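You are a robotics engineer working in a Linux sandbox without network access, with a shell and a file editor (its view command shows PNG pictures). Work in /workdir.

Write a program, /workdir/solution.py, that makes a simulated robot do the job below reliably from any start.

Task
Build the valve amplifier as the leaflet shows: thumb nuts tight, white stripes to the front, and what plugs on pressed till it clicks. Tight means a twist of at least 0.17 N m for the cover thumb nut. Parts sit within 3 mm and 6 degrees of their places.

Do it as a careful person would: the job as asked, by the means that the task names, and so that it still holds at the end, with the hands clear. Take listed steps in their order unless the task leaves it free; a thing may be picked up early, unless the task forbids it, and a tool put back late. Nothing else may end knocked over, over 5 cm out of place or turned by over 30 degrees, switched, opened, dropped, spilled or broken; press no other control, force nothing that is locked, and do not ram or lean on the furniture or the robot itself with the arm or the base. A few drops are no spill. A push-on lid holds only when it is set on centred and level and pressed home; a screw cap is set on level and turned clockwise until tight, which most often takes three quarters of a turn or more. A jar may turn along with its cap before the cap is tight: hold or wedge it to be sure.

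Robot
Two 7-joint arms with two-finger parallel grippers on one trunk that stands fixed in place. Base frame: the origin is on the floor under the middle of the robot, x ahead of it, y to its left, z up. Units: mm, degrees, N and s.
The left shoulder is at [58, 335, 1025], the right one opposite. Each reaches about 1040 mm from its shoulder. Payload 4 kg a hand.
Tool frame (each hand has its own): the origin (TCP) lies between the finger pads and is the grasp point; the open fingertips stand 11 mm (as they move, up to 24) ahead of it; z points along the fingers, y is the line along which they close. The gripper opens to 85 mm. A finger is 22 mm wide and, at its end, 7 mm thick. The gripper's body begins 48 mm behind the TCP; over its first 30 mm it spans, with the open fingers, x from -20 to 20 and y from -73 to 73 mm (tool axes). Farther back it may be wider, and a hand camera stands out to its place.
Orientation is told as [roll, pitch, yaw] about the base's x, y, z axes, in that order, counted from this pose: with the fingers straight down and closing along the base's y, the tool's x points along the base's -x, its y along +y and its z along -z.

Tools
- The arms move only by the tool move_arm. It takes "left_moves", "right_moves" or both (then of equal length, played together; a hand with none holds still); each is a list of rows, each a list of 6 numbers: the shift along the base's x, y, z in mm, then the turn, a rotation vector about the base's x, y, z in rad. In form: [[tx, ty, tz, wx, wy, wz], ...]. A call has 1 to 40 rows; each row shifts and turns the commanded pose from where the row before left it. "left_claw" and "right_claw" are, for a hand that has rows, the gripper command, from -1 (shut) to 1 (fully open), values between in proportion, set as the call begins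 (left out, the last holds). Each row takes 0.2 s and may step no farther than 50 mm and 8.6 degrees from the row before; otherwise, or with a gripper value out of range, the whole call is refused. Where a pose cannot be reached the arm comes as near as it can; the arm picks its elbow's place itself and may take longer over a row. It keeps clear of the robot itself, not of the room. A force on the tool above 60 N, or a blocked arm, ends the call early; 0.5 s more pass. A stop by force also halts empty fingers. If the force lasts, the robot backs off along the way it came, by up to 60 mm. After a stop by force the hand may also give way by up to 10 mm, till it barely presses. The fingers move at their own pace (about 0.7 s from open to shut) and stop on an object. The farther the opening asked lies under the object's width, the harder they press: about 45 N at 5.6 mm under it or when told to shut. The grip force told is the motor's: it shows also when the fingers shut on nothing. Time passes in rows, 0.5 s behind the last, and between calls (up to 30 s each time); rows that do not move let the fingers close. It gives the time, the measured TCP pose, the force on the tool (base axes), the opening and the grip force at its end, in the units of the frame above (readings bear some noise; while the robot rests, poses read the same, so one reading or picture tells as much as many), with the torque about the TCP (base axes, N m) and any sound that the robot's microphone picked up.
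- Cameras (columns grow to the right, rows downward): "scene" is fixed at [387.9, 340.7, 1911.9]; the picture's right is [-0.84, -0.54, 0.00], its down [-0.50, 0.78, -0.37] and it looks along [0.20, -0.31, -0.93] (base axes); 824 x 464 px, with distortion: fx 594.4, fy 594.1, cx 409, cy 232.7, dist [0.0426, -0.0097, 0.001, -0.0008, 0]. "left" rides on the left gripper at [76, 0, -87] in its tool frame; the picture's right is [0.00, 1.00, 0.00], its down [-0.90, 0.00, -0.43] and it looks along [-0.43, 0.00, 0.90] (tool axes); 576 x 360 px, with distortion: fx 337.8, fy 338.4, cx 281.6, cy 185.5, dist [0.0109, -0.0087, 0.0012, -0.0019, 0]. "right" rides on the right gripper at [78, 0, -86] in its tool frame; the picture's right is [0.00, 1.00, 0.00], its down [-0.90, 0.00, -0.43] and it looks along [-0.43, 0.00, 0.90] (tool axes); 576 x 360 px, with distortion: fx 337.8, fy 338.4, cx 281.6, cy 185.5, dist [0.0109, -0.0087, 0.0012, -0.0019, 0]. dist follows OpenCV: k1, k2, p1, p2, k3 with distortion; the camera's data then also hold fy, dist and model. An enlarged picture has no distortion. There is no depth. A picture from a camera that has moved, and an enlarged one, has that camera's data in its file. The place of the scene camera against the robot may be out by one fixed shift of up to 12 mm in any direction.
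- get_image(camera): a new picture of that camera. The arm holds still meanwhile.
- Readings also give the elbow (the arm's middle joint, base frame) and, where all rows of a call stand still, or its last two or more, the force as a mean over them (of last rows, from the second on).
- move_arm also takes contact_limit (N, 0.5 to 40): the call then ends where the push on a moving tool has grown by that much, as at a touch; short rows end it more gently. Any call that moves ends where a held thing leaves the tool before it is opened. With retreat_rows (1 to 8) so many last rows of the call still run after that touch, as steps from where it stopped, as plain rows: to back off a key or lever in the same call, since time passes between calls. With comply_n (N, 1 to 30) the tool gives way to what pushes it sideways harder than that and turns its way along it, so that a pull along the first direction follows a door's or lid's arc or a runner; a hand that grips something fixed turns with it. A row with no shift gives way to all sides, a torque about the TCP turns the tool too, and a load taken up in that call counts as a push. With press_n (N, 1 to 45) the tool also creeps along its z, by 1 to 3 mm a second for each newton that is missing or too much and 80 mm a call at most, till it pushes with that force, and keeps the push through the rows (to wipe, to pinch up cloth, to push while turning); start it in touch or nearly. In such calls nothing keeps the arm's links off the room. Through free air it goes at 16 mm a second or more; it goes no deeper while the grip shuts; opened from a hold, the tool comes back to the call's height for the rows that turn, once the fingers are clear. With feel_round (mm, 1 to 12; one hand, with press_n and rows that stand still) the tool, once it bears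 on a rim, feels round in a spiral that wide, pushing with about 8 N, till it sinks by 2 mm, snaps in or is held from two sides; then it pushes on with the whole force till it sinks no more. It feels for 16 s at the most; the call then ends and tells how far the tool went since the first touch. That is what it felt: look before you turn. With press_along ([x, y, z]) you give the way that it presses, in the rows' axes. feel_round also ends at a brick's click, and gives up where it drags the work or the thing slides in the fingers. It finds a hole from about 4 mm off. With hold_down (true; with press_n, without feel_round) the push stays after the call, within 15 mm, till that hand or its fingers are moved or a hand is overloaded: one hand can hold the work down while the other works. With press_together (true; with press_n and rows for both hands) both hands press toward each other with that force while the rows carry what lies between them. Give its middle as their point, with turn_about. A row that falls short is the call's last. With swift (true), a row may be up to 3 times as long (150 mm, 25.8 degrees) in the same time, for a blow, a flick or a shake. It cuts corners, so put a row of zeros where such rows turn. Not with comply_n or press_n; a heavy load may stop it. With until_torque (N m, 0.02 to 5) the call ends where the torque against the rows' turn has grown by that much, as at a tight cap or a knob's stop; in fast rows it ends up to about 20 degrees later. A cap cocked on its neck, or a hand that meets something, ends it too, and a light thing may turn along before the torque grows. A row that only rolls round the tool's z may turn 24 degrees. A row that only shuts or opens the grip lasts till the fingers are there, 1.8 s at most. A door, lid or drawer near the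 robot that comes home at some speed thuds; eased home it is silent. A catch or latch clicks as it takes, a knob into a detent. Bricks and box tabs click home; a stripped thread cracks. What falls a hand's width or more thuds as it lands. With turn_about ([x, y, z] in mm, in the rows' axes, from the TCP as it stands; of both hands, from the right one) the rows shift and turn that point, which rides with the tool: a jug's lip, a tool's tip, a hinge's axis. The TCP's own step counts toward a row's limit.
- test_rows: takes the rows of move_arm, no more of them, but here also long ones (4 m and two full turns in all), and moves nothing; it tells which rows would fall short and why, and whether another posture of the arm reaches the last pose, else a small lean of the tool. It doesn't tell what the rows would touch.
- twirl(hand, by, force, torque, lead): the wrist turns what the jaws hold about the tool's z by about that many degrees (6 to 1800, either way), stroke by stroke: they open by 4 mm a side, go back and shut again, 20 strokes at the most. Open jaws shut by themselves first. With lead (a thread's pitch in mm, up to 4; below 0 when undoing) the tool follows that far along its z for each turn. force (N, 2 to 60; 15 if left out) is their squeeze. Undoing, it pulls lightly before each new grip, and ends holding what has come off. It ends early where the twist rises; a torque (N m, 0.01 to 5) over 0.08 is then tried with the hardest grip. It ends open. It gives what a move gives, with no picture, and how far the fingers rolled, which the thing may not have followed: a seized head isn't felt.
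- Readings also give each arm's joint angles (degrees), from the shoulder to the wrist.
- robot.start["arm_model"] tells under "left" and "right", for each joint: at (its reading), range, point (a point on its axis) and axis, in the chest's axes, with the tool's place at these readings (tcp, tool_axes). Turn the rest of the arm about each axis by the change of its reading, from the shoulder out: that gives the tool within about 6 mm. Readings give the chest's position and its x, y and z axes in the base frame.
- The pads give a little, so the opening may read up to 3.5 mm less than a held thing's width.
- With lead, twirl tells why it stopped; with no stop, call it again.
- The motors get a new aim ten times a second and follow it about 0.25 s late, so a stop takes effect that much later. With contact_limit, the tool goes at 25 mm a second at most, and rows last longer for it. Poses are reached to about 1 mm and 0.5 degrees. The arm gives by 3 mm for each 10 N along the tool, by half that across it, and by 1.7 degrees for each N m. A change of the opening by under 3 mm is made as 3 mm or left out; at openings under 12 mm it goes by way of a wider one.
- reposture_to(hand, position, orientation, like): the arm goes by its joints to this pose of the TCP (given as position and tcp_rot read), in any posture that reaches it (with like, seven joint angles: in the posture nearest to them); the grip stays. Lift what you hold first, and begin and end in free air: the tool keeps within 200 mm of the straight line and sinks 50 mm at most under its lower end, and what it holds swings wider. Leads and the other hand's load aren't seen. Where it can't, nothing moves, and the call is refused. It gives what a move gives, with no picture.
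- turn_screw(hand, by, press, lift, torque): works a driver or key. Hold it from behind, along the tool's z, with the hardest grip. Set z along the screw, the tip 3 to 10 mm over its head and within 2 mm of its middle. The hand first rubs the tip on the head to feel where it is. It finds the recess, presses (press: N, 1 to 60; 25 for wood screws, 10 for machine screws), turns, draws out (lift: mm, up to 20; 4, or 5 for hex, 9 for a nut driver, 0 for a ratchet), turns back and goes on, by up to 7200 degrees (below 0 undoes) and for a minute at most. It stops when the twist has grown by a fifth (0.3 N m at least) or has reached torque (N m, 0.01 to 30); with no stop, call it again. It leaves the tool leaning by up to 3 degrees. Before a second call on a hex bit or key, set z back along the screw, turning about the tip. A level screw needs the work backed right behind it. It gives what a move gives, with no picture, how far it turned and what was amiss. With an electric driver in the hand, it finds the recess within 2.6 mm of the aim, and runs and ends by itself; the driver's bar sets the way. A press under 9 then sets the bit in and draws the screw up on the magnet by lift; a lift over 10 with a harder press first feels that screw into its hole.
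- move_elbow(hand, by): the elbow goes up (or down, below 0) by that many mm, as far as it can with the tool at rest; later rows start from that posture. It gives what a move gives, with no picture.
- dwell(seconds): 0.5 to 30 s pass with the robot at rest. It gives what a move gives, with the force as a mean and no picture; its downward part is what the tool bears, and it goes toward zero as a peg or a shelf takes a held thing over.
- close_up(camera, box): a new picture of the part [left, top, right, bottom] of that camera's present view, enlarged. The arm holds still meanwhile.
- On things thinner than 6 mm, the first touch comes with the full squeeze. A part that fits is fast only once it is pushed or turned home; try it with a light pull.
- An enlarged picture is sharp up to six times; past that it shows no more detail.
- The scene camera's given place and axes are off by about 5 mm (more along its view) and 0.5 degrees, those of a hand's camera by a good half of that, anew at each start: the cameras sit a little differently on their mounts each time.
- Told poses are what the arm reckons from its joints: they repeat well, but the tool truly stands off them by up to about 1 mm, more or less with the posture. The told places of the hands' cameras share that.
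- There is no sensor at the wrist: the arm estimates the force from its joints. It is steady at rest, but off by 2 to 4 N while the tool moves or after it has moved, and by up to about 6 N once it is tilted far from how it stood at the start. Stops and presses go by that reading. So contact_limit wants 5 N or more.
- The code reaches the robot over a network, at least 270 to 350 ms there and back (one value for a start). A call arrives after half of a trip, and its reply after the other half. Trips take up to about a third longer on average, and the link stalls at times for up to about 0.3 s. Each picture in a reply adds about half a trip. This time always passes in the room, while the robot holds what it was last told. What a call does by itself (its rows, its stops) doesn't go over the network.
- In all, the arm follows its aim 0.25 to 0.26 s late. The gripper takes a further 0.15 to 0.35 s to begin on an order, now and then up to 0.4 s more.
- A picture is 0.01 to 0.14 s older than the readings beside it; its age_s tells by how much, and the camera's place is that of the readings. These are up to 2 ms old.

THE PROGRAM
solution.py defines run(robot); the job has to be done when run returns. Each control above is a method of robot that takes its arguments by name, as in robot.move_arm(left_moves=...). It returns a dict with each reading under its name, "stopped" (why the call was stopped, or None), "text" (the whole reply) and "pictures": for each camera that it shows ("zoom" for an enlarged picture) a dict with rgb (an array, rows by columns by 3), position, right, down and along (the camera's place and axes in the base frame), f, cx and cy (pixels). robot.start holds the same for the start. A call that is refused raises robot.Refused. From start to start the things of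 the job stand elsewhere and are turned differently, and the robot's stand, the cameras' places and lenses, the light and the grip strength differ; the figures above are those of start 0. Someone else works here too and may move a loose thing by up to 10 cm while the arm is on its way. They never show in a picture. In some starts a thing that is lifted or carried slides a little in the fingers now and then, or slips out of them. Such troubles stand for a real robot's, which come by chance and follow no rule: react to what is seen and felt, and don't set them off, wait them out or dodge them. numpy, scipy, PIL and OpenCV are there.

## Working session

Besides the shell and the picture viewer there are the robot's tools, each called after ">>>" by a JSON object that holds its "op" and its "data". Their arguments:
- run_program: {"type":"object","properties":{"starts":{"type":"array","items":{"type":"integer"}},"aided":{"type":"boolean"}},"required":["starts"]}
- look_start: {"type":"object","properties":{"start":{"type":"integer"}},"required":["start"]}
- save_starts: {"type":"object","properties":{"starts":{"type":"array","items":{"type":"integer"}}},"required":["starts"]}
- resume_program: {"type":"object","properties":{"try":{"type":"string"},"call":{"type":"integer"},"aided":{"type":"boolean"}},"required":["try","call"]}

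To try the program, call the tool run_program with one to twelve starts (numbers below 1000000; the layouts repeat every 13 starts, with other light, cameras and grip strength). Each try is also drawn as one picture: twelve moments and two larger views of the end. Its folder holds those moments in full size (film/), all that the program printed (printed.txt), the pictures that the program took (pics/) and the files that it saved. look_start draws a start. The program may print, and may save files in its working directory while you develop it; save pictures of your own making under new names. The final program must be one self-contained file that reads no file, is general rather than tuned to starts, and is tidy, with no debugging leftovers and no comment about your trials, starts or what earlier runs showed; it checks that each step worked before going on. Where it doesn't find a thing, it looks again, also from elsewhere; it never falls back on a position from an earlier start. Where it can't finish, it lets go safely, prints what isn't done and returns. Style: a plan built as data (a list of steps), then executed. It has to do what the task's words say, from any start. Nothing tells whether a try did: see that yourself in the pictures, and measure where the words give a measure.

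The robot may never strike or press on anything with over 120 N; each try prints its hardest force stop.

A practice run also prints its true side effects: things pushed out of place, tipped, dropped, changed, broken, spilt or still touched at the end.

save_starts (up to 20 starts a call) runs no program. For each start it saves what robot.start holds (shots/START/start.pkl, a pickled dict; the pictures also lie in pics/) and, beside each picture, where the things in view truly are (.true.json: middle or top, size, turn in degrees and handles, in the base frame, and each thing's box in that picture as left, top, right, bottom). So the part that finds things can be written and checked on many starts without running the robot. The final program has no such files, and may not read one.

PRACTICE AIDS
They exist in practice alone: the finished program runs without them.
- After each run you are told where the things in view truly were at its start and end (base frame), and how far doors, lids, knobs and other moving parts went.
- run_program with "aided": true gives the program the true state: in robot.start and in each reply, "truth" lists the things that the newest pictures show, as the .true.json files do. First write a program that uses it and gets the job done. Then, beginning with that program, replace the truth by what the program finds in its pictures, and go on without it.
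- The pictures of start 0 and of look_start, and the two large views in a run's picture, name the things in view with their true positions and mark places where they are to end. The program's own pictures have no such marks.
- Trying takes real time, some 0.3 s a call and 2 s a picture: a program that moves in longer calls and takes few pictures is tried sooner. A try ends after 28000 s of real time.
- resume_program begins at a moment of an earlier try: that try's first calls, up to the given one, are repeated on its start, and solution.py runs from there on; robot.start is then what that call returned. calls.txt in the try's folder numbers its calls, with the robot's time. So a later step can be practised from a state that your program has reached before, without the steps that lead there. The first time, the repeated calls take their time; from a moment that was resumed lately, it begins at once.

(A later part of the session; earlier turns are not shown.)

```bash
cd /workdir; cat src/57_plan.py src/60_work.py
```

```text
# ---------------------------------------------------------------------------
# Planning: with which hand and grasp, and by way of which resting places
# ---------------------------------------------------------------------------

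AZIMUTHS = np.array([turn(Z, yaw) for yaw in range(0, 360, 15)])
TILTS = (0, 10, 20, 30, 38, 45, 52, 60, 75, 90, 105, 120, 135, 150, 165, 180)
MARGINS = {1.5: 12.0, 3: 5.0, 5: 1.5, 9: 0.0}  # free room around the hand, and what it costs to have no more
MOVE_COST = 10.0
HALF_OPEN = 40


@dataclass(eq=False)
class Holds:
    """Ways to hold a thing: the tool's pose in its frame, its width between the fingers, and a cost."""
    poses: np.ndarray
    widths: np.ndarray
    costs: np.ndarray


def fingers_at(height, depth, tilt, width):
    """The tool's pose with the middle of its fingertips at this height, and this far past a thing's axis."""
    return tool_pose((depth * np.sign(tilt), 0, height), 0, tilt) @ shift(0, 0, -fingertip(width))


@functools.lru_cache(maxsize=None)
def holds_of(kind):
    """The holds across a part's axis that have a good line of contact and keep the rest of the hand off it."""
    shape, found = kind.shape.plain, []
    axis = np.outer(np.arange(shape.low[2], shape.high[2], 0.5) + 0.25, Z)
    radii = 5000 - shape.trace(5000 * Y, unit(axis - 5000 * Y))[0]
    length, lowest = shape.high[2], 2.5 + (0 if kind.plug else shape.low[2])
    for tilt in sorted({sign * tilt for tilt in TILTS for sign in (1, -1)} - {-180}):
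        sine, cosine = np.abs([np.sin(np.radians(tilt)), np.cos(np.radians(tilt))])
        deepest = min(12 * sine, kind.radius - 1.7 - 11 * cosine)  # a lying thing has the ground behind it
        depths = [deepest, deepest - 2.2, deepest - 4.4] if sine > 0.45 else [6 * sine]
        for depth, height in itertools.product(depths, np.arange(lowest, length, 6.0 if length > 30 else 2.0)):
            spots = apply(inverse(fingers_at(height, depth, tilt, 0) @ shift(0, 0, fingertip(0))), axis)
            inset = np.minimum(11 - np.abs(spots[:, 0]), 19 - np.abs(spots[:, 2] + 19))
            covered = radii * (inset > 0.5)
            width, touching = round(2 * covered.max()), covered > covered.max() - 0.7
            contact, T = 0.5 * touching.sum(), fingers_at(height, depth, tilt, width)
            bare_pins = kind.plug and width < 1.6 * kind.radius
            if width > 5 and not bare_pins and contact >= min(0.28 * length, 12) and inset[touching].max() > 2.2:
                if shape.gap(apply(T, gripper_points(width + 3))).min() > -0.2:
                    shallow = max(5 - inset[touching].max(), 0)
                    found.append((T, width, 5 * (1 - min(contact / min(length, 22), 1)) + shallow + 4 * (width < 10)))
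    return Holds(*map(np.array, zip(*found)))


def opening_for(width, margin):
    return int(width + 2 * min(margin + 1, 8))


@functools.lru_cache(maxsize=None)
def closing_points(width, opening):
    """Points on the hand as it closes from an opening to a width."""
    closed = gripper_points(width)
    return np.vstack([gripper_points(opening), closed[closed[:, 2] > fingertip(width) - 4]])


def margins(tools, widths, terrain):
    """The free room around the hand at each of these poses; 0 where there is too little."""
    free = np.zeros(len(tools))
    for width in np.unique(widths):
        left = np.flatnonzero(widths == width)
        for margin in MARGINS:
            points = closing_points(int(width), opening_for(width, margin))
            for some in (points[::9], points):
                left = left[~terrain.depth(carried(tools[left], some), margin).any(1)]
            free[left] = margin
    return free


@dataclass(eq=False)
class Place:
    """Where a thing is or may go: its pose, and what takes it there (the chassis, a ring, or just the ground)."""
    pose: np.ndarray
    holder: Body = None
    entry: float = 0.0
    gate: float = 5.0
    home: float = 0.0

    def __post_init__(self):
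        self.holder_was = self.holder and self.holder.pose

    def now(self, T):
        """A pose that was planned here, taken along to where the holder has since been seen."""
        return self.holder.pose @ inverse(self.holder_was) @ T if self.holder else T


class Access:
    """What it costs to hold a thing at a place, by hand, hold and azimuth."""

    def __init__(self, hands, kind, holds, place, terrain, steepest=61):
        self.place, self.frame = place, place.pose
        if 45 < lean(place.pose) < 135 and kind.shape is not COVER:  # a round thing on its side: begin with level jaws
            self.frame = place.pose @ turn(Z, heading(place.pose[2, :2]))
        self.tools = shift(place.home * Z) @ self.frame @ AZIMUTHS @ holds.poses[:, None]
        tilt = np.degrees(np.arccos(np.clip(-self.tools[..., 2, 2], -1, 1)))
        slope = np.degrees(np.arcsin(np.minimum(np.abs(self.tools[..., 2, 1]), 1)))
        across = np.abs(self.tools[..., :3, 1] @ place.pose[:3, :2]).max(-1)
        hold, azimuth = np.nonzero((tilt < steepest) & (slope < 25) & ((across > 0.999) | (kind.shape is not COVER)))
        self.margins = np.zeros(tilt.shape)
        self.margins[hold, azimuth] = margins(self.tools[hold, azimuth], holds.widths[hold], terrain)
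        free = self.margins > 0
        cost = np.interp(self.margins, list(MARGINS), list(MARGINS.values())) + (tilt / 25) ** 2 + (slope / 12) ** 2
        self.costs = np.full((len(hands), *tilt.shape), np.inf)
        for costs, hand in zip(self.costs, hands) if free.any() else ():
            ease = hand.arm.postures(shift(50 * Z) @ self.tools[free])[1].max((0, 2))
            costs[free] = np.where(ease > 8, (cost + holds.costs[:, None] / 2)[free] + np.maximum(28 - ease, 0) / 4, np.inf)
        self.least = self.costs.min(2)

    def step_cost(self, other):
        return (self.least + other.least).min() + MOVE_COST


@dataclass(eq=False)
class Move:
    """One pick and place."""
    cost: float
    thing: Thing
    hand: Hand
    grasp: np.ndarray  # the tool's pose in the thing's frame
    width: int
    margin: float  # free room at the pick
    place: Place
    goal: np.ndarray  # the thing's pose there


NO_MOVE = Move(np.inf, *[None] * 7)


class Planner:
    def __init__(self, scene, hands):
        self.scene, self.hands = scene, hands

    def roomy_spots(self, radius, terrain):
        """The points of the mat that have the most room around them."""
        scene, spots = self.scene, []
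        bare = (terrain.things == 0) & (scene.off_mat < 25)
        room = np.minimum(CELL * ndimage.distance_transform_edt(bare), 75) * (scene.off_mat < -radius)
        merit = (room > radius + 6) * (room - 0.04 * np.linalg.norm(MAP_PLACES - [550, 0], axis=2) + 100)
        while merit.max() > 0 and len(spots) < 6:
            spots.append(np.r_[MAP_PLACES.reshape(-1, 2)[merit.argmax()], scene.ground.max()])
            merit[np.linalg.norm(MAP_PLACES - spots[-1][:2], axis=2) < 110] = 0
        return spots

    def resting_places(self, thing, terrain):
        """The places where a thing can stand (a plug only in an empty ring), and those where it can lie."""
        scene, kind = self.scene, thing.kind
        holders = [other for other in scene.things if other.shape is (RING if kind.plug else FUSE_STAND)]
        others = [other for other in scene.things if other is not thing and other.kind.seats and other.upright]
        upright = [Place(holder.pose @ kind.standing(), holder, -kind.shape.low[2]) for holder in holders
                   if kind.shape.low[2] < 0 and all(distance(holder.pose, other.pose) > 30 for other in others)]
        spots = self.roomy_spots(kind.shape.radius, terrain)
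        upright += [Place(shift(spot)) for spot in spots if kind.shape.low[2] == 0]
        return upright, [Place(shift(spot) @ kind.lying(yaw)) for spot in spots[:3] for yaw in range(0, 360, 90)]

    def best_move(self, thing, holds, source, target, period):
        """The cheapest move between two accesses, with the arm's whole way tried out. It may cost no end."""
        turns = 15 * np.subtract.outer(*[np.arange(len(AZIMUTHS))] * 2)
        costs = source.costs[..., None] + target.costs[:, :, None] + np.where(turns % period, np.inf, 0)
        for hand, cost in zip(self.hands, costs):
            to_pick = np.einsum("haij,ij->ha", source.tools[..., :3, :3], hand.aim[:3, :3])[..., None]
            to_place = np.einsum("haij,hbij->hab", source.tools[..., :3, :3], target.tools[..., :3, :3])
            cost += sum(np.arccos(np.clip((trace_ - 1) / 2, -1, 1)) for trace_ in (to_pick, to_place)) / 2 + hand.parked
        best = NO_MOVE
        for _ in range(10):
            number, hold, pick, put = np.unravel_index(costs.argmin(), costs.shape)
            cost, hand = costs[number, hold, pick, put], self.hands[number]
            if cost >= best.cost:
                break
            near = [np.arange(i - 1, i + 2) % len(AZIMUTHS) for i in (pick, put)]
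            costs[number][np.ix_(np.arange(len(holds.poses)), *near)] += 4
            costs[number, hold, pick, put] = np.inf
            tools = source.tools[hold, pick], target.tools[hold, put]
            cost += hand.strain(*tools)
            if cost < best.cost:
                grasp = inverse(thing.pose) @ tools[0]
                goal = shift(-target.place.home * Z) @ tools[1] @ inverse(grasp)
                best = Move(cost, thing, hand, grasp, int(holds.widths[hold]), source.margins[hold, pick], target.place, goal)
        return best

    def clearing_move(self, thing):
        """A move that takes a neighbour out of the way of a thing that can hardly be gripped."""
        def difficulty(absent, moved=()):
            terrain = self.scene.terrain(thing, *absent, extra=moved)
            return Access(self.hands, thing.kind, holds_of(thing.kind), Place(thing.pose), terrain).least.min()

        near = sorted((other for other in self.scene.things if other.kind.seats and not other.mounted and other is not thing),
                      key=lambda other: np.linalg.norm(other.middle - thing.middle))[:5]
        enough = min(difficulty(near) + 6, difficulty([]) - 3)
        for other in reversed(list(near)):
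            if difficulty([one for one in near if one is not other]) < enough:
                near.remove(other)
        if difficulty(near) >= enough:
            return NO_MOVE
        moves = (self.next_move(other, None, lambda T: difficulty(near, [Body(other.shape, T)]) < enough + 2) for other in near)
        return min(moves, key=lambda move: move.cost, default=NO_MOVE)

    def next_move(self, thing, seat, allowed=lambda T: True):
        """The first move of the cheapest way by which a thing gets to a seat, or (with no seat) just aside."""
        kind, holds, terrain = thing.kind, holds_of(thing.kind), self.scene.terrain(thing)

        def access(place, steepest=61):
            return Access(self.hands, kind, holds, place, terrain, steepest)

        def onward(start, ways):
            return min((start.step_cost(rest) + cost for rest, cost in ways.items()), default=np.inf)

        source, best = access(Place(thing.pose)), NO_MOVE
        if source.least.min() == np.inf:
            return best
        ends = {access(seat, 41 if kind.striped else 61): 0} if seat else {}
        if seat and (thing.upright or not kind.striped):
            best = self.best_move(thing, holds, source, *ends, kind.period if thing.read else 15)
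        if best.cost < 22:
            return best
        upright, lying = ([place for place in places if allowed(place.pose)] for places in self.resting_places(thing, terrain))
        ways = {rest: onward(rest, ends) if seat else 0 for rest in map(access, upright)}
        if min(onward(source, ways) - 20, best.cost) > 28:
            after = ways if kind.striped else ways | ends
            ways = ways | {rest: onward(rest, after) if seat else 25 for rest in map(access, lying)}
        if thing.upright:
            ways = {rest: cost for rest, cost in ways.items() if distance(rest.place.pose, thing.pose) > 30}
        for rest in sorted(ways, key=lambda rest: source.step_cost(rest) + ways[rest])[:3]:
            if source.step_cost(rest) + ways[rest] < best.cost + MOVE_COST:
                move = self.best_move(thing, holds, source, rest, 15)
                best = min(best, replace(move, cost=move.cost + ways[rest]), key=lambda move: move.cost)
        return best

    def way_down(self, hand, thing, grasp, width):
        """The resting place on which the hand can best set down what it holds, and the thing's pose there."""
        terrain = self.scene.terrain(thing)
        holds = Holds(grasp[None], np.array([width]), np.zeros(1))
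        options = [(access.costs[0, 0, k] + 10 * (lean(place.pose) > 45) + angle_between(hand.aim, tool) / 30, place, tool)
                   for places in self.resting_places(thing, terrain) for place in places
                   for access in [Access([hand], thing.kind, holds, place, terrain)] for k, tool in enumerate(access.tools[0])]
        cost, place, tool = min(options, key=lambda option: option[0], default=(np.inf, None, None))
        return (place, tool @ inverse(grasp)) if cost < np.inf else None

    def strokes(self, nut, seat):
        """How to turn a nut in long strokes: the hand, its pose on the nut at no yaw, the first yaw, and the sweep."""
        terrain, options = self.scene.terrain(nut), []
        for hand, tilt in itertools.product(self.hands, (0, -8, -15, -22, -30, -38)):
            hold = fingers_at(4 + 11 * abs(np.sin(np.radians(tilt))), -3 * np.sin(np.radians(tilt)), tilt, 24)
            middle = heading(hand.arm.shoulder - seat[:3, 3])
            tools = np.array([shift(seat[:3, 3]) @ turn(Z, middle + yaw) @ hold for yaw in range(-150, 151, 10)])
            free = ~terrain.depth(carried(tools, closing_points(24, HALF_OPEN)), 3).any(1)
            postures, ease = hand.arm.postures([raised(tools[15], 40)])
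            ease = ease.ravel() - np.abs(postures.reshape(-1, 7)[:, 6]) / 10
            ends = []
            for way in (range(15, -1, -1), range(15, 31)):
                joints, reached = postures.reshape(-1, 7)[ease.argmax()], 15
                for index in way:
                    joints, least = hand.arm.follow(joints, [tools[index]])
                    if least < 16 or not free[index]:
                        break
                    reached = index
                ends.append(10 * (reached - 15))
            options.append((ends[1] - ends[0] + tilt, hand, hold, middle + ends[1], ends[1] - ends[0]))
        best = max(options, key=lambda option: option[0])
        if best[4] < 30:
            raise Trouble("a thumb nut is out of reach")
        return best[1:]


# ---------------------------------------------------------------------------
# The workplace: getting about in it, and keeping track of what is in it
# ---------------------------------------------------------------------------

# From where a hand surveys its half of the table: the point that it looks at (x, and y to its own side),
# the camera's distance, and the tool's yaw and tilt.
SURVEY_STANCES = [(665, 230, 500, 0, 17), (688, 230, 580, 180, -21)]
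FURTHER_STANCES = [(680, 20, 450, 180, -30), (690, 500, 480, 180, -21), (830, 260, 480, 180, -35), (540, 300, 450, 180, -5)]
UNKNOWN_TABLE = Terrain(np.full(MAP_SIZE, TABLE_HEIGHT + 150, np.float32))


@dataclass(eq=False)
class Load:
    """A thing in a hand."""
    hand: Hand
    thing: Thing
    grasp: np.ndarray
    width: int
    troubles: int = 0

    @property
    def points(self):
        return np.vstack([gripper_points(self.width), apply(inverse(self.grasp), self.thing.kind.shape.hull(6))])

    @property
    def gripped(self):
        return self.width - 5.5 < self.hand.width < self.width + 3.5


class Workplace:
    """The two hands and what they know of the table."""

    def __init__(self, robot):
        self.link = Link(robot)
        self.hands = [Hand(self.link, name) for name in ("left", "right")]
        self.scene = self.planner = self.load = None
        self.troubled = False

    def terrain(self, *but):
        return self.scene.terrain(*but) if self.scene else UNKNOWN_TABLE

    def go(self, hand, T, width=None):
        """Takes a hand through free air. An empty one opens to the width on its way."""
        hand.parked = False
        if self.load and self.load.hand is hand:
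            hand.travel(T, self.terrain(), self.load.points)
        else:
            openings = sorted(int(np.clip(opening, 0, 85)) for opening in (hand.width, width or hand.width))
            hand.travel(T, self.terrain(), closing_points(*openings), width)

    def park(self, hand):
        if not hand.parked:
            self.go(hand, tool_pose((400, 500 * hand.side, 1080), 180, -10))
            hand.parked = True

    def use(self, hand):
        for other in self.hands:
            if other is not hand:
                self.park(other)

    def views_from(self, hand, stance):
        x, y, span, yaw, tilt = stance
        target = np.array([x, y * hand.side, TABLE_HEIGHT + MAT_THICKNESS])
        self.go(hand, hand.facing(tool_pose((0, 0, 0), yaw, tilt), target, span), HALF_OPEN)
        return hand.panorama()

    def look_from(self, target, towards, span):
        """Takes the hand that gets there most easily to where it sees a point from one side. Gives that hand."""
        terrain, options = self.terrain(), []
        for hand in self.hands:
            poses = hand.vantages(target, span, towards)
            poses = poses[(terrain.headroom(poses, gripper_points(60)) == 0) & (poses[:, 2, 2] < -0.4)]
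            for T, ease in zip(poses, hand.arm.postures(poses)[1].max((0, 2))) if len(poses) else ():
                options += [(angle_between(hand.aim, T) / 60 + 3 * hand.parked + 20 / ease, hand, T)] if ease > 10 else []
        if not options:
            return None
        _, hand, T = min(sorted(options, key=lambda option: option[0])[:5], key=lambda o: o[0] + o[1].strain(o[2]))
        self.use(hand)
        self.go(hand, T, 60)
        return hand

    def seek_chassis(self, groups):
        """The chassis, as each hand's group of views shows it. They grow by further views till they do."""
        further = list(itertools.product(FURTHER_STANCES, zip(self.hands, groups)))
        while not (chassis := find_chassis([Evidence(view) for views in groups for view in views], TABLE_HEIGHT)):
            if not further:
                raise Trouble("the chassis was not found")
            stance, (hand, views) = further.pop(0)
            self.use(hand)
            views += self.views_from(hand, stance)
        return chassis

    def survey(self):
        """Calibrates the cameras, and finds the chassis, the mat and all that lies around."""
        groups = [[view for stance in SURVEY_STANCES for view in self.views_from(hand, stance)] for hand in self.hands]
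        for hand, views in zip(self.hands, groups):
            hand.calibrate(views)
        chassis = self.seek_chassis(groups)
        for hand, views, error in zip(self.hands, groups, camera_turns(groups, chassis)):
            hand.mount = hand.mount @ twist(np.r_[0, 0, 0, error], inverse(hand.mount)[:3, 3])
            for view in views:
                hand.locate(view)
        views = groups[0] + groups[1]
        chassis.pose = fit_edges(views, chassis, belief(6, (0.02, 0.02, 3)), reaches=(3, 2, 1.5), spacing=5).pose
        evidence = [Evidence(view) for view in views]
        self.scene = Scene(evidence, chassis)
        self.scene.search(evidence)
        self.planner = Planner(self.scene, self.hands)
        log('survey', chassis.pose[:3, 3], heading(chassis.pose[:3, 0]), [(k.name, self.scene.lacking(k)) for k in KINDS.values() if self.scene.lacking(k)])  #DEV
        return True

    def confirm_chassis(self, view, *extra):
        """Refits the chassis in a view. If it isn't there, finds it anew, which ends what the hand was doing."""
        if not follow_chassis(view, self.scene, extra):
            busy_first = sorted(self.hands, key=lambda hand: hand.parked)
            views = {hand: self.views_from(hand, SURVEY_STANCES[1]) for hand in busy_first}
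            self.scene.move_chassis(self.seek_chassis([views[hand] for hand in self.hands]).pose)
            raise Trouble("the chassis was not where it had been")

    def loose(self, kind):
        return [thing for thing in self.scene.things if thing.kind is kind and not thing.mounted]

    def hunt(self, kind, near=None):
        """Looks from one side after another till all things of a kind are known again."""
        views = []
        for towards in [direction(180, 8), direction(90, 28), direction(270, 28)] if near is not None else ():
            if hand := self.look_from(near, towards, 330):
                views.append(hand.picture(around(near, 130)))
                review(self.scene, views)
                if not self.scene.lacking(kind):
                    return
        hands = sorted(self.hands, key=lambda hand: hand.parked)
        for stance, hand in itertools.product(SURVEY_STANCES[::-1] + FURTHER_STANCES, hands):
            self.use(hand)
            views = views[-6:] + self.views_from(hand, stance)
            review(self.scene, views)
            if not self.scene.lacking(kind):
                return

    def study(self, thing):
        """Looks at a thing from one side after another till its stripe is found, or it proves to be elsewhere."""
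        for bearing in (180, 110, 250, 0, 145, 215) if thing.kind.plug else (0, 120, 240):
            towards = direction(bearing, 35) if thing.kind.plug else direction(bearing + 180, 20)
            if not thing.upright:
                towards = unit(1.2 * Z + thing.pose[:3, 2] * (-1 if bearing == 120 else 1))
            if hand := self.look_from(thing.middle, towards, 300):
                view = hand.picture(around(thing.middle, 60))
                if sighting(view, thing, self.scene.bodies(thing))[0] < 0.4:
                    continue
                if thing not in review(self.scene, [view], thing):
                    return self.miss(thing)
                if read_stripe(view, thing, self.scene.bodies(thing)):
                    return self.read_others(hand) if thing.kind.plug else None
        raise Trouble(f"the stripe of a {thing.kind.name} was not found")

    def read_others(self, hand):
        """Reads the stripes of the other standing plugs that the hand's camera sees from where it is."""
        for thing in self.scene.things:
            if thing.kind.plug and thing.upright and not thing.read and hand.sees(thing.pose[:3, 3], 400):
                view = hand.picture(around(thing.middle, 55))
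                fit = self.scene.fit(thing, [view], 3)
                log('other', thing.kind.name, thing.middle, fit.pose[:3, 3] - thing.pose[:3, 3], round(fit.support, 2), fit.count)  #DEV
                if fit.support > 0.6 and fit.count > 50:
                    thing.pose = fit.pose
                    read_stripe(view, thing, self.scene.bodies(thing))

    def miss(self, thing):
        """Gives up a thing that is not where it was, and looks for it around there."""
        if thing in self.scene.things:
            self.scene.things.remove(thing)
        if self.scene.lacking(thing.kind):
            self.hunt(thing.kind, thing.middle)
```

```bash
cd /workdir; cat src/62_job.py src/90_dev.py; cat vv.py dev.py
```

```text
# ---------------------------------------------------------------------------
# The job
# ---------------------------------------------------------------------------

TIGHT = 0.27  # N m: the least twist that a thumb nut has to stand, with a reserve over what is asked


class Job(Workplace):
    def choose(self, kind, seat):
        """The next move toward getting a thing of this kind onto the seat."""
        best = NO_MOVE
        things = sorted(self.loose(kind), key=lambda thing: (distance(thing.pose, seat.pose) > 25, not thing.upright,
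                                                            not thing.read, distance(thing.pose, seat.pose)))
        things = things[:1] if things and distance(things[0].pose, seat.pose) <= 25 else things
        for thing in things:
            best = min(best, self.planner.next_move(thing, seat), key=lambda move: move.cost)
            if best.cost < 16:
                return best
        if best.cost == np.inf or best.margin < 3:
            for thing in things if best is NO_MOVE else [best.thing]:
                clearing = self.planner.clearing_move(thing)
                if clearing.cost < np.inf:
                    return clearing
        if best.cost == np.inf:
            raise Trouble(f"no {kind.name} can be gripped" if things else f"no {kind.name} was found")
        return best

    def room(self, thing, tool, width):
        return margins(tool[None], np.array([width]), self.terrain(thing))[0]

    def approach(self, kind, seat):
        """Plans a move and brings the hand over its thing, till a look from there bears the plan out."""
        for _ in range(6):
            if not self.loose(kind):
                self.hunt(kind)
            move = self.choose(kind, seat)
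            thing, hand, before = move.thing, move.hand, move.thing.pose
            informed = thing.read or move.place is not seat
            log('plan', thing.kind.name, thing.middle, round(lean(thing.pose)), hand.name, round(move.cost, 1), 'margin', move.margin, 'w', move.width, 'tilts', 180 - round(lean(thing.pose @ move.grasp)), 180 - round(lean(move.goal @ move.grasp)), 'to', move.goal[:3, 3], round(lean(move.goal)), move.place is seat)  #DEV
            if not thing.read and (move.place is seat if thing.kind.plug else not thing.upright):
                self.study(thing)
                continue
            opening = opening_for(move.width, move.margin)
            tool = thing.pose @ move.grasp
            self.use(hand)
            self.go(hand, raised(tool, max(30, self.terrain().headroom([tool], gripper_points(opening))[0])), opening)
            view = hand.picture(around(thing.middle, thing.shape.radius + 35))
            if thing not in review(self.scene, [view], thing):
                self.miss(thing)
                continue
            if thing.kind.striped and thing.upright and not thing.kind.plug:
                if not read_stripe(view, thing, self.scene.bodies(thing)):
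                    self.study(thing)
                    continue
            if informed and angle_between(before, thing.pose) < 8:
                if self.room(thing, thing.pose @ move.grasp, move.width) >= min(move.margin, 5):
                    return move
        raise Trouble(f"the {kind.name} could not be made out")

    def pick(self, move):
        """Comes down around the thing, grips it and lifts it."""
        thing, hand = move.thing, move.hand
        tool = thing.pose @ move.grasp
        hand.move(raised(tool, hand.aim[2, 3] - tool[2, 3]))
        hand.move(tool, step=10, contact_limit=9)
        if hand.off(tool, 3.5):
            raise Trouble(f"the fingers met something on the way down to a {thing.kind.name}")
        view = hand.picture(around(thing.middle, thing.shape.radius + 8))
        others = self.scene.bodies(thing)
        fit = fit_edges([view], thing, belief((1.5, 1.5, 0.7), (1, 1, 2)), others, (2.5, 1.5, 0.8), 1.5)
        log('at grasp', round(fit.support, 2), fit.count, round(sighting(view, thing, others)[1], 1), motion(thing.pose, fit.pose, thing.middle) * [1, 1, 1, 57, 57, 57], 'hand off', apply(inverse(fit.pose @ move.grasp), hand.aim[:3, 3]))  #DEV
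        if fit.support < 0.35 or sighting(view, thing, others)[1] < 0.3:
            raise Trouble(f"the {thing.kind.name} is no longer between the fingers")
        thing.pose = fit.pose
        if distance(hand.aim, thing.pose @ move.grasp) > 1.3:
            hand.move(pose(hand.aim[:3, :3], (thing.pose @ move.grasp)[:3, 3]), contact_limit=9)
        hand.grip(0)
        load = Load(hand, thing, squared(thing.kind, inverse(thing.pose) @ hand.aim), move.width)
        if not load.gripped:
            raise Trouble(f"the fingers did not close on the {thing.kind.name}")
        start = hand.aim
        for height in (22, 44):  # what has clicked into a socket takes a pull
            if hand.move(raised(start, height), step=11)["stopped"]:
                break
            if hand.pose[2, 3] > start[2, 3] + 12:
                self.scene.things.remove(thing)
                self.load = load
                return
        else:
            hand.move(start, step=11, contact_limit=30)
        raise Trouble(f"the {thing.kind.name} did not come up")

    def line_up(self, place, goal):
        """Looks at the held thing and its place, and moves it to just over it. Gives how far it was off."""
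        load, hand, thing = self.load, self.load.hand, self.load.thing
        thing.pose = hand.aim @ inverse(load.grasp)
        view = hand.picture(np.vstack([around(thing.middle, thing.shape.radius), around(goal[:3, 3], 62)]))
        thing.pose = hand.aim @ inverse(load.grasp)
        if not load.gripped:
            raise Trouble(f"the {thing.kind.name} has slipped")
        if place.holder is self.scene.chassis:
            self.confirm_chassis(view, thing)
        elif place.holder:
            fit = self.scene.fit(place.holder, [view], extra=[thing])
            log('holder', round(fit.support, 2), fit.count, fit.pose[:3, 3] - place.holder.pose[:3, 3])  #DEV
            if fit.support > 0.45 and fit.count > 10:
                place.holder.pose = pose(place.holder.pose[:3, :3], fit.pose[:3, 3])
        fit = fit_held(view, thing, self.scene.bodies())
        if fit.support < 0.3:
            raise Trouble(f"the {thing.kind.name} is not between the fingers as it was")
        thing.pose = fit.pose
        if thing.kind.striped and thing.upright and not thing.kind.plug:
            read_stripe(view, thing, self.scene.bodies())
        load.grasp, goal = inverse(thing.pose) @ hand.aim, place.now(goal)
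        tool, height = goal @ load.grasp, place.entry + 4
        off = max(np.linalg.norm(apply(goal, z * Z)[:2] - apply(thing.pose, z * Z)[:2]) for z in (thing.shape.low[2], 20))
        log('line up', thing.pose[:3, 3] - goal[:3, 3], round(angle_between(thing.pose, goal), 1), round(off, 2))  #DEV
        if not self.room(thing, raised(tool, place.home + 1), load.width):
            raise Trouble(f"the {thing.kind.name} sits badly between the fingers")
        level = raised(tool, max(hand.aim[2, 3] - tool[2, 3], height))
        if hand.move(level, raised(tool, height), step=10, contact_limit=9)["stopped"]:
            raise Trouble(f"the {thing.kind.name} met something on its way")
        return off

    def height(self, goal):
        """How high the held thing is over its goal."""
        return self.load.hand.pose[2, 3] - (goal @ self.load.grasp)[2, 3]

    def lower(self, place, goal):
        """Lowers the held thing till it touches, and tells whether it went into its place."""
        self.load.hand.move(raised(goal @ self.load.grasp, place.home - 4), step=2 + place.entry // 20, contact_limit=7)
        log('lowered', round(self.height(goal), 1))  #DEV
        return self.height(goal) < place.gate or not place.holder

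    def put(self, place, planned):
        """Carries the held thing to its place and lets it in there. Gives its pose."""
        load, hand = self.load, self.load.hand
        tool = place.now(planned) @ load.grasp
        self.go(hand, raised(tool, max(place.entry + 15, self.terrain().headroom([tool], load.points)[0])))
        for attempt in range(3):
            for look in range(3 if place.holder else 1):
                if self.line_up(place, planned) < 0.9 and look:
                    break
            goal = place.now(planned)
            if self.lower(place, goal):
                return goal
            if attempt:
                hand.push(9, feel_round=4)
                log('felt', round(self.height(goal), 1), (hand.pose - goal @ load.grasp)[:2, 3])  #DEV
                if self.height(goal) < place.entry - 3:
                    goal = shift(*(hand.pose - goal @ load.grasp)[:2, 3], 0) @ goal
                    if self.lower(place, goal):
                        return goal
            if not hand.rise(place.entry + 8 - (hand.aim - goal @ load.grasp)[2, 3]):
                break
        raise Trouble(f"the {load.thing.kind.name} did not go into its place")

    def let_go(self, goal):
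        """Opens the fingers and draws the hand up. The thing stays at the goal."""
        hand, thing, width = self.load.hand, self.load.thing, self.load.width
        hand.ease_off()
        opening = opening_for(width, max(self.room(thing, hand.pose, width), 2))
        hand.grip(opening)
        self.load, thing.pose = None, goal
        self.scene.things.append(thing)
        hand.rise(max(25, self.terrain().headroom([hand.aim], gripper_points(opening))[0]))

    def press(self):
        """Presses the held thing home, harder and harder till it clicks."""
        hand = self.load.hand
        for force in (28, 37, 45):
            if not self.link.clicked:
                hand.push(force)
        if not self.link.clicked:
            hand.move(raised(hand.aim, -6), step=2)

    def check(self, hand, thing, seat):
        """Whether a thing sits on its seat, stripe to the front."""
        for bearing in (None, 0, 35, -35):
            if bearing is not None:
                front = direction(heading(-self.scene.chassis.pose[:3, 1]) + bearing, 32)
                if not (hand := self.look_from(apply(thing.pose, 20 * Z), front, 260)):
                    continue
            view, others = hand.picture(around(thing.middle, thing.shape.radius + 35)), self.scene.bodies(thing)
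            self.confirm_chassis(view)
            fit = fit_edges([view], thing, belief(1.5, (1.5, 1.5, 3)), others, (2.5, 1.5, 0.8), 1.5)
            T = find_stripe(view, thing.kind.shape, fit.pose, others) if thing.kind.striped else fit.pose
            off = inverse(self.scene.chassis.pose @ seat) @ (fit.pose if T is None else T)
            twisted = abs(wrap(heading(off[:3, 0]), thing.kind.period)) * (thing.kind.period > 15)
            log('check', thing.kind.name, T is not None, round(fit.support, 2), fit.count, off[:3, 3], round(lean(off), 1), round(wrap(heading(off[:3, 0]), thing.kind.period), 1))  #DEV
            sits = fit.support > 0.35 and np.linalg.norm(off[:2, 3]) < 3 and lean(off) < 5 and twisted < 5
            if T is not None and fit.support > 0.35:
                return sits
        return sits and thing.kind.plug  # a plug's key has let it in only the right way round

    def mount(self, kind, seat):
        """Makes the next move toward having a thing of this kind on the seat. Tells whether it now sits there."""
        place = Place(self.scene.chassis.pose @ seat, self.scene.chassis, kind.entry, kind.gate, kind.home)
        if not (thing := self.scene.seated(seat)):
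            move = self.approach(kind, place)
            self.pick(move)
            self.link.clicked = False
            thing, goal = move.thing, self.put(move.place, move.goal)
            if move.place is place and kind.clicks:
                self.press()
            self.let_go(raised(goal, 0 if self.link.clicked else move.place.home))
            thing.mounted = move.place is place and self.link.clicked == kind.clicks
        thing.mounted = thing.mounted and self.check(self.hand_near(thing), thing, seat)
        if thing.kind.plug and not thing.mounted:
            thing.shape = thing.shape.plain
        return thing.mounted

    def hand_near(self, thing):
        """A hand whose camera is at a thing."""
        hand = min(self.hands, key=lambda hand: distance(hand.pose, thing.pose))
        return hand if hand.sees(thing.middle, 350) else self.look_from(thing.middle, direction(180, 15), 260) or hand

    def tighten(self, kind, seat):
        """Turns the thumb nut on this seat clockwise, stroke by stroke. Tells whether it is tight."""
        if not (nut := self.scene.seated(seat)):
            self.mount(kind, seat)
            return False
        hand, hold, first, sweep = self.planner.strokes(nut, self.scene.chassis.pose @ seat)
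        log('strokes', hand.name, 180 - round(lean(hold)), first, sweep)  #DEV

        def tool(yaw, height):
            return shift(apply(self.scene.chassis.pose @ seat, height * Z)) @ turn(Z, yaw) @ hold

        def arc(start, end, height):
            return [tool(yaw, height) for yaw in np.linspace(start, end, int(abs(end - start) / 22) + 2)[1:]]

        yaw = first - sweep / 2
        self.use(hand)
        self.go(hand, tool(yaw, 40), HALF_OPEN)
        self.confirm_chassis(hand.picture(around(nut.middle, 70)))
        hand.move(tool(yaw, 40))
        hand.move(tool(yaw, 1.5), step=10, contact_limit=9)
        for _ in range(32):
            hand.follow(arc(yaw, first, 1.5), swift=True)
            if hand.off(tool(first, 1.5), 3.5):
                raise Trouble("the hand did not get round a thumb nut")
            hand.grip(0)
            if hand.width < 18:
                nut.mounted = False
                raise Trouble("a thumb nut is not on its stud")
            yaw = first - sweep + 5
            if hand.follow(arc(first, yaw, 0.5), swift=True, until_torque=0.55)["stopped"]:
                yaw = yaw - 5 + (heading(hand.pose[:3, 1]) - heading(tool(yaw, 0)[:3, 1]) + 20) % 360 - 20
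                hand.follow([tool(yaw, 0.5)] * 3)
            held = hand.reading("wrist_torque")[2]  # the joints' friction is in this, and stays when the fingers open
            hand.grip(HALF_OPEN)
            left = max((nut.pose - self.scene.chassis.pose @ seat)[2, 3] - (first - yaw) / 360, 0)
            nut.pose = raised(self.scene.chassis.pose @ seat, left)
            log('stroke', round(first - yaw), round(left, 2), held, round(held - hand.reading("wrist_torque")[2], 2))  #DEV
            if held - hand.reading("wrist_torque")[2] > TIGHT and left < kind.home / 2:
                hand.rise(40)
                return True
        raise Trouble("a thumb nut did not get tight")

    def recover(self):
        """After a trouble: frees the hands, sets down what one still holds, and looks for what got lost."""
        load = self.load
        self.link.call("dwell", seconds=1.5)
        for hand in self.hands:
            hand.aim = hand.pose
            hand.ease_off()
            if hand.reading("grasp_force") > 8 and not (load and load.hand is hand):
                hand.grip(max(hand.width + 14, HALF_OPEN))
        if not load:
            return
        hand, thing = load.hand, load.thing
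        load.troubles += 1
        thing.shape = thing.shape.plain
        if load.gripped and load.troubles < 3 and (way := self.planner.way_down(hand, thing, load.grasp, load.width)):
            return self.let_go(self.put(*way))
        thing.pose = hand.pose @ inverse(load.grasp)
        if hand.width > 2.5:
            if load.troubles < 6 and (spots := self.planner.roomy_spots(thing.shape.radius, self.terrain())):
                over = shift(spots[load.troubles // 4 % len(spots)] - thing.middle) @ hand.pose
                self.go(hand, raised(over, self.terrain().headroom([over], load.points)[0]))
            hand.move(raised(hand.aim, -200), step=5, contact_limit=7)
            thing.pose = hand.pose @ inverse(load.grasp)
        hand.grip(min(max(hand.width, load.width) + 12, 85))
        self.load = None
        hand.rise(60)
        self.hunt(thing.kind, np.r_[thing.middle[:2], self.scene.floor(thing.middle[None]) + 10])

    def attempt(self, action, *arguments):
        """What the action gives, or None after a trouble."""
        try:
            if self.troubled:
                self.recover()
            self.troubled = False
            return action(self, *arguments)
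        except (Trouble, ValueError) as trouble:
            log(traceback.format_exc() if isinstance(trouble, ValueError) else '')  #DEV
            print(f"  {trouble}")
            self.troubled = True

    def withdraw(self):
        """Takes both hands clear of the work."""
        for hand in sorted(self.hands, key=lambda hand: hand.parked):
            self.park(hand)
        return True


@dataclass
class Step:
    name: str
    action: object  # a method of the job that tells whether the step is done
    arguments: tuple = ()
    tries: int = 14


def make_plan():
    """The steps of the leaflet, in its order."""
    plan = [Step("find the chassis and the parts", Job.survey, tries=3)]
    for kind in KINDS.values():
        for number, seat in enumerate(kind.seats, 1):
            plan.append(Step(f"put on {kind.name} {number}", Job.mount, (kind, seat)))
            if kind.shape is NUT:
                plan.append(Step(f"tighten {kind.name} {number}", Job.tighten, (kind, seat), tries=6))
    return plan


def run(robot):
    job, plan = Job(robot), make_plan()
    plan = begin(job, plan)  #DEV
    for number, step in enumerate(plan):
        if not any(job.attempt(step.action, *step.arguments) for _ in range(step.tries)):
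            print("FAILED", step.name); continue  #DEV
            print("not done:", ", ".join(left.name for left in plan[number:]))
            break
        print("done:", step.name)
        checkpoint(job, plan[number + 1:])  #DEV
    if not any(job.attempt(Job.withdraw) for _ in range(8)):
        print("not done: take the hands clear")


# DEV ONLY
import os, pickle, time, traceback
np.set_printoptions(precision=1, suppress=True, linewidth=400)
DEV = dict(job=None, calls=0, views=0, t=0.0, cpu=time.process_time(), file=None, only=None, t0=time.time(), limit=7000)
def log(*a):
    line = f"[{DEV['calls']} v{DEV['views']} {DEV['t']:.0f}s] " + ' '.join(str(x).replace('\n', '') for x in a)
    if DEV['job'] is None: print(line); return
    if DEV['file'] is None: DEV['file'] = open('log.txt', 'w')
    DEV['file'].write(line + '\n'); DEV['file'].flush()
def note(link, name, arguments, reply):
    DEV['calls'] += 1; DEV['t'] = reply.get('time', DEV['t'])
    if time.time() - DEV['t0'] > DEV['limit']: log('OUT OF TIME'); raise SystemExit
    if 'truth' in reply: DEV['truth'] = reply['truth']
    heard = [l for l in reply['text'].splitlines() if l.startswith('heard')]
    if reply.get('stopped') or heard or name == 'reposture_to' or 'press_n' in arguments:
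        n = 'left' if 'left_moves' in arguments or arguments.get('hand') == 'left' else 'right'
        extra = [l for l in reply['text'].splitlines() if not l.startswith(('left', 'right', 'time', 'chest', 'truth', 'heard', 'stop'))]
        log('  call', name, {k: v for k, v in arguments.items() if 'moves' not in k and k not in ('like', 'position', 'orientation')}, str(reply.get('stopped'))[:110], heard, reply.get(n + '_force'), reply.get(n + '_width'), str(extra)[:200])
def moved(h, poses, reply, options):
    extra = [l for l in reply['text'].splitlines() if not l.startswith(('left_', 'right_', 'time', 'chest', 'truth', 'heard', 'stop', 'left joints', 'right joints'))]
    log('    mv', h.name[0], len(poses) - 1, {k[-5:]: round(v, 2) if isinstance(v, float) else v for k, v in options.items()}, 'at', h.pose[:3, 3], 'err', h.pose[:3, 3] - poses[-1][:3, 3], round(angle_between(h.pose, poses[-1]), 1),
        'F', h.reading('force'), 'Mz', h.reading('wrist_torque')[2], 'w', h.width, 'q', h.joints.round().astype(int), str(extra)[:200] if extra else '')
def freeze(job):
    S = job.scene
    tup = lambda t: (t.kind.name, t.pose, t.mounted, t.shape is t.kind.shape)
    return dict(hands=[(h.told_mount, h.mount, h.balance, h.aim, h.parked) for h in job.hands], chassis=S and S.chassis.pose, things=S and [tup(t) for t in S.things],
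                load=job.load and (tup(job.load.thing), job.load.grasp, job.load.width))
def keep(hand, view):
    DEV['views'] += 1
    job = DEV['job']
    if job is None: return
    os.makedirs('v', exist_ok=True)
    pickle.dump(dict(call=DEV['calls'], hand=hand.name, jpg=cv2.imencode('.webp', np.clip(view.rgb, 0, 255).astype('u1'), [cv2.IMWRITE_WEBP_QUALITY, 96])[1], told=view.told, pose=view.pose, f=view.f, centre=view.centre,
                     tool=view.hands[0].pose, width=view.width, truth=DEV.get('truth'), **freeze(job)), open(f"v/{DEV['views']}.pkl", 'wb'))
def checkpoint(job, plan):
    log('== done; next:', plan[0].name if plan else None, 'cpu', round(time.process_time() - DEV['cpu']), 'real', round(time.time() - DEV['t0']))
    S = job.scene
    if not os.path.exists('scene.pkl'):
        pickle.dump(({k: v for k, v in S.__dict__.items() if isinstance(v, np.ndarray)}, S.mat.shape.boxes, S.mat.pose, S.table.shape.boxes, S.table.pose), open('scene.pkl', 'wb'))
    pickle.dump(dict(left=len(plan), **freeze(job)), open(f"cp{DEV['calls']}.pkl", 'wb'))
def thaw(folder, state):
    S = Scene.__new__(Scene); arrays, mb, mp, tb, tp = pickle.load(open(folder + '/scene.pkl', 'rb')); S.__dict__.update(arrays)
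    S.mat, S.table, S.chassis = Body(Shape(boxes=mb), mp), Body(Shape(boxes=tb), tp), Body(CHASSIS, state['chassis'])
    S.things = [Thing(KINDS[n].shape if read else KINDS[n].shape.plain, T, KINDS[n], m) for n, T, m, read in state['things']]
    return S
def begin(job, plan):
    DEV['job'] = job
    import builtins
    plain = builtins.print
    globals()['print'] = lambda *a: (log('PRINT', *a), plain(*a) if not str(a[0]).startswith('done') else None)
    cfg = eval(open('/workdir/cfg.txt').read()); cfg = cfg.get(int(os.getcwd().split('start')[-1]), cfg)
    if cfg.get('resume') and job.link.robot.start['time'] > 1:
        folder, call = cfg['resume']; state = pickle.load(open(f'{folder}/cp{call}.pkl', 'rb'))
        job.scene = thaw(folder, state); job.planner = Planner(job.scene, job.hands); DEV['calls'] += call
        for h, x in zip(job.hands, state['hands']): h.told_mount, h.mount, h.balance, h.aim, h.parked = x
        plan = plan[len(plan) - state['left']:]
    if cfg.get('only'): plan = [s for s in plan if s.name.startswith('find') or any(k in s.name for k in cfg['only'])]
    DEV['limit'] = cfg.get('limit', 7000)
    for s in plan: s.tries = min(s.tries, cfg.get('tries', 99))
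    if cfg.get('steps'): plan = plan[:cfg['steps']]
    return plan
import dev,pickle,sys,cv2,numpy as np
G=dev.load(); globals().update(G)
def get(folder,n):
    d=pickle.load(open(f'{folder}/v/{n}.pkl','rb'))
    v=View.__new__(View); v.rgb=cv2.imdecode(d['jpg'],cv2.IMREAD_COLOR).astype('f4'); v.told=d['told']; v.pose=d['pose']; v.f=d['f']; v.centre=d['centre']
    v.size=np.array(v.rgb.shape[1::-1]); v.softer={}; v.width=d['width']; v.tool=d['tool']
    v.hands=[Body(gripper(round(np.clip(v.width+2,0,85))),d['tool'])]
    S=thaw(folder,d) if d['chassis'] is not None else None
    held=None
    if d['load']:
        (n_,T,m,read),grasp,w=d['load']; held=Thing(KINDS[n_].shape if read else KINDS[n_].shape.plain,d['tool']@inverse(grasp),KINDS[n_],m)
    return v,S,held,d
if __name__=='__main__':
    folder=sys.argv[1]; ims=[]
    plain='-p' in sys.argv
    for n in [a for a in sys.argv[2:] if a!='-p']:
        v,S,held,d=get(folder,int(n))
        bodies=[b for b in [S.chassis,*S.things]+([held] if held else []) if v.holds(b)] if S else []
        im=dev.overlay(G,v,[] if plain else bodies,S.bodies()+([held] if held else []) if S else [],S=1 if len(sys.argv)>6 else 1.4,spacing=2)
        cv2.putText(im,n,(5,20),0,0.7,(255,255,0),2); ims.append(im)
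    dev.save('vv',ims,2 if len(ims)<5 else 3)
import glob,pickle,sys,time
def load(upto='99'):
    g={'__name__':'devmod'}
    import types
    m=types.ModuleType('devmod'); sys.modules['devmod']=m
    src=''.join(open(f).read() for f in sorted(glob.glob('/workdir/src/*.py')) if f.split('/')[-1][:2]<=upto)
    open('/tmp/all.py','w').write(src)
    exec(compile(src,'/tmp/all.py','exec'),m.__dict__)
    return {k:v for k,v in m.__dict__.items() if not k.startswith('__')}
def overlay(G,view,bodies,others=(),S=2,spacing=1.5,fine=True):
    import cv2,numpy as np
    im=cv2.resize(np.clip(view.rgb,0,255).astype('u1'),None,fx=S,fy=S,interpolation=cv2.INTER_CUBIC)
    for b in bodies:
        o=G['Outline'](view,b,[x for x in others if x is not b],spacing)
        if len(o.local)<2: continue
        P,px,n=o.at(b.pose); off,w=o.measure(b.pose,1.0); g=view.grain(P)
        for p,nn,f,ww,gg in zip(px,n,off,w,g):
            ok=ww>0.3 and abs(f)<max(.45,1.5*gg)
            cv2.circle(im,tuple(((p+.5)*S*16-8).astype(int)),16,(0,255,0) if ok else (255,0,255),-1,cv2.LINE_AA,4)
    return im
def save(name,ims,cols=2):
    import cv2,numpy as np
    H=max(i.shape[0] for i in ims);W=max(i.shape[1] for i in ims)
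    rows=(len(ims)+cols-1)//cols
    M=np.zeros((rows*H,cols*W,3),'u1')
    for k,i in enumerate(ims): M[k//cols*H:k//cols*H+i.shape[0],k%cols*W:k%cols*W+i.shape[1]]=i
    cv2.imwrite('/workdir/view/'+name+'.png',M[...,::-1])
def survey(L):
    import cv2
    f=glob.glob(f'/workdir/runs/01[56]_start{104+L}/survey.pkl')[0]
    D=pickle.load(open(f,'rb'))
    for d in D: d['pic']['rgb']=cv2.imdecode(d['pic'].pop('png'),cv2.IMREAD_COLOR)
    return D
def truths(D):
    import numpy as np
    out=[]
    for d in D:
        for t in d['truth'] or []:
            if not any(o['name']==t['name'] and np.linalg.norm(np.subtract(o['centre'],t['centre']))<12 for o in out): out.append(t)
    return out
```

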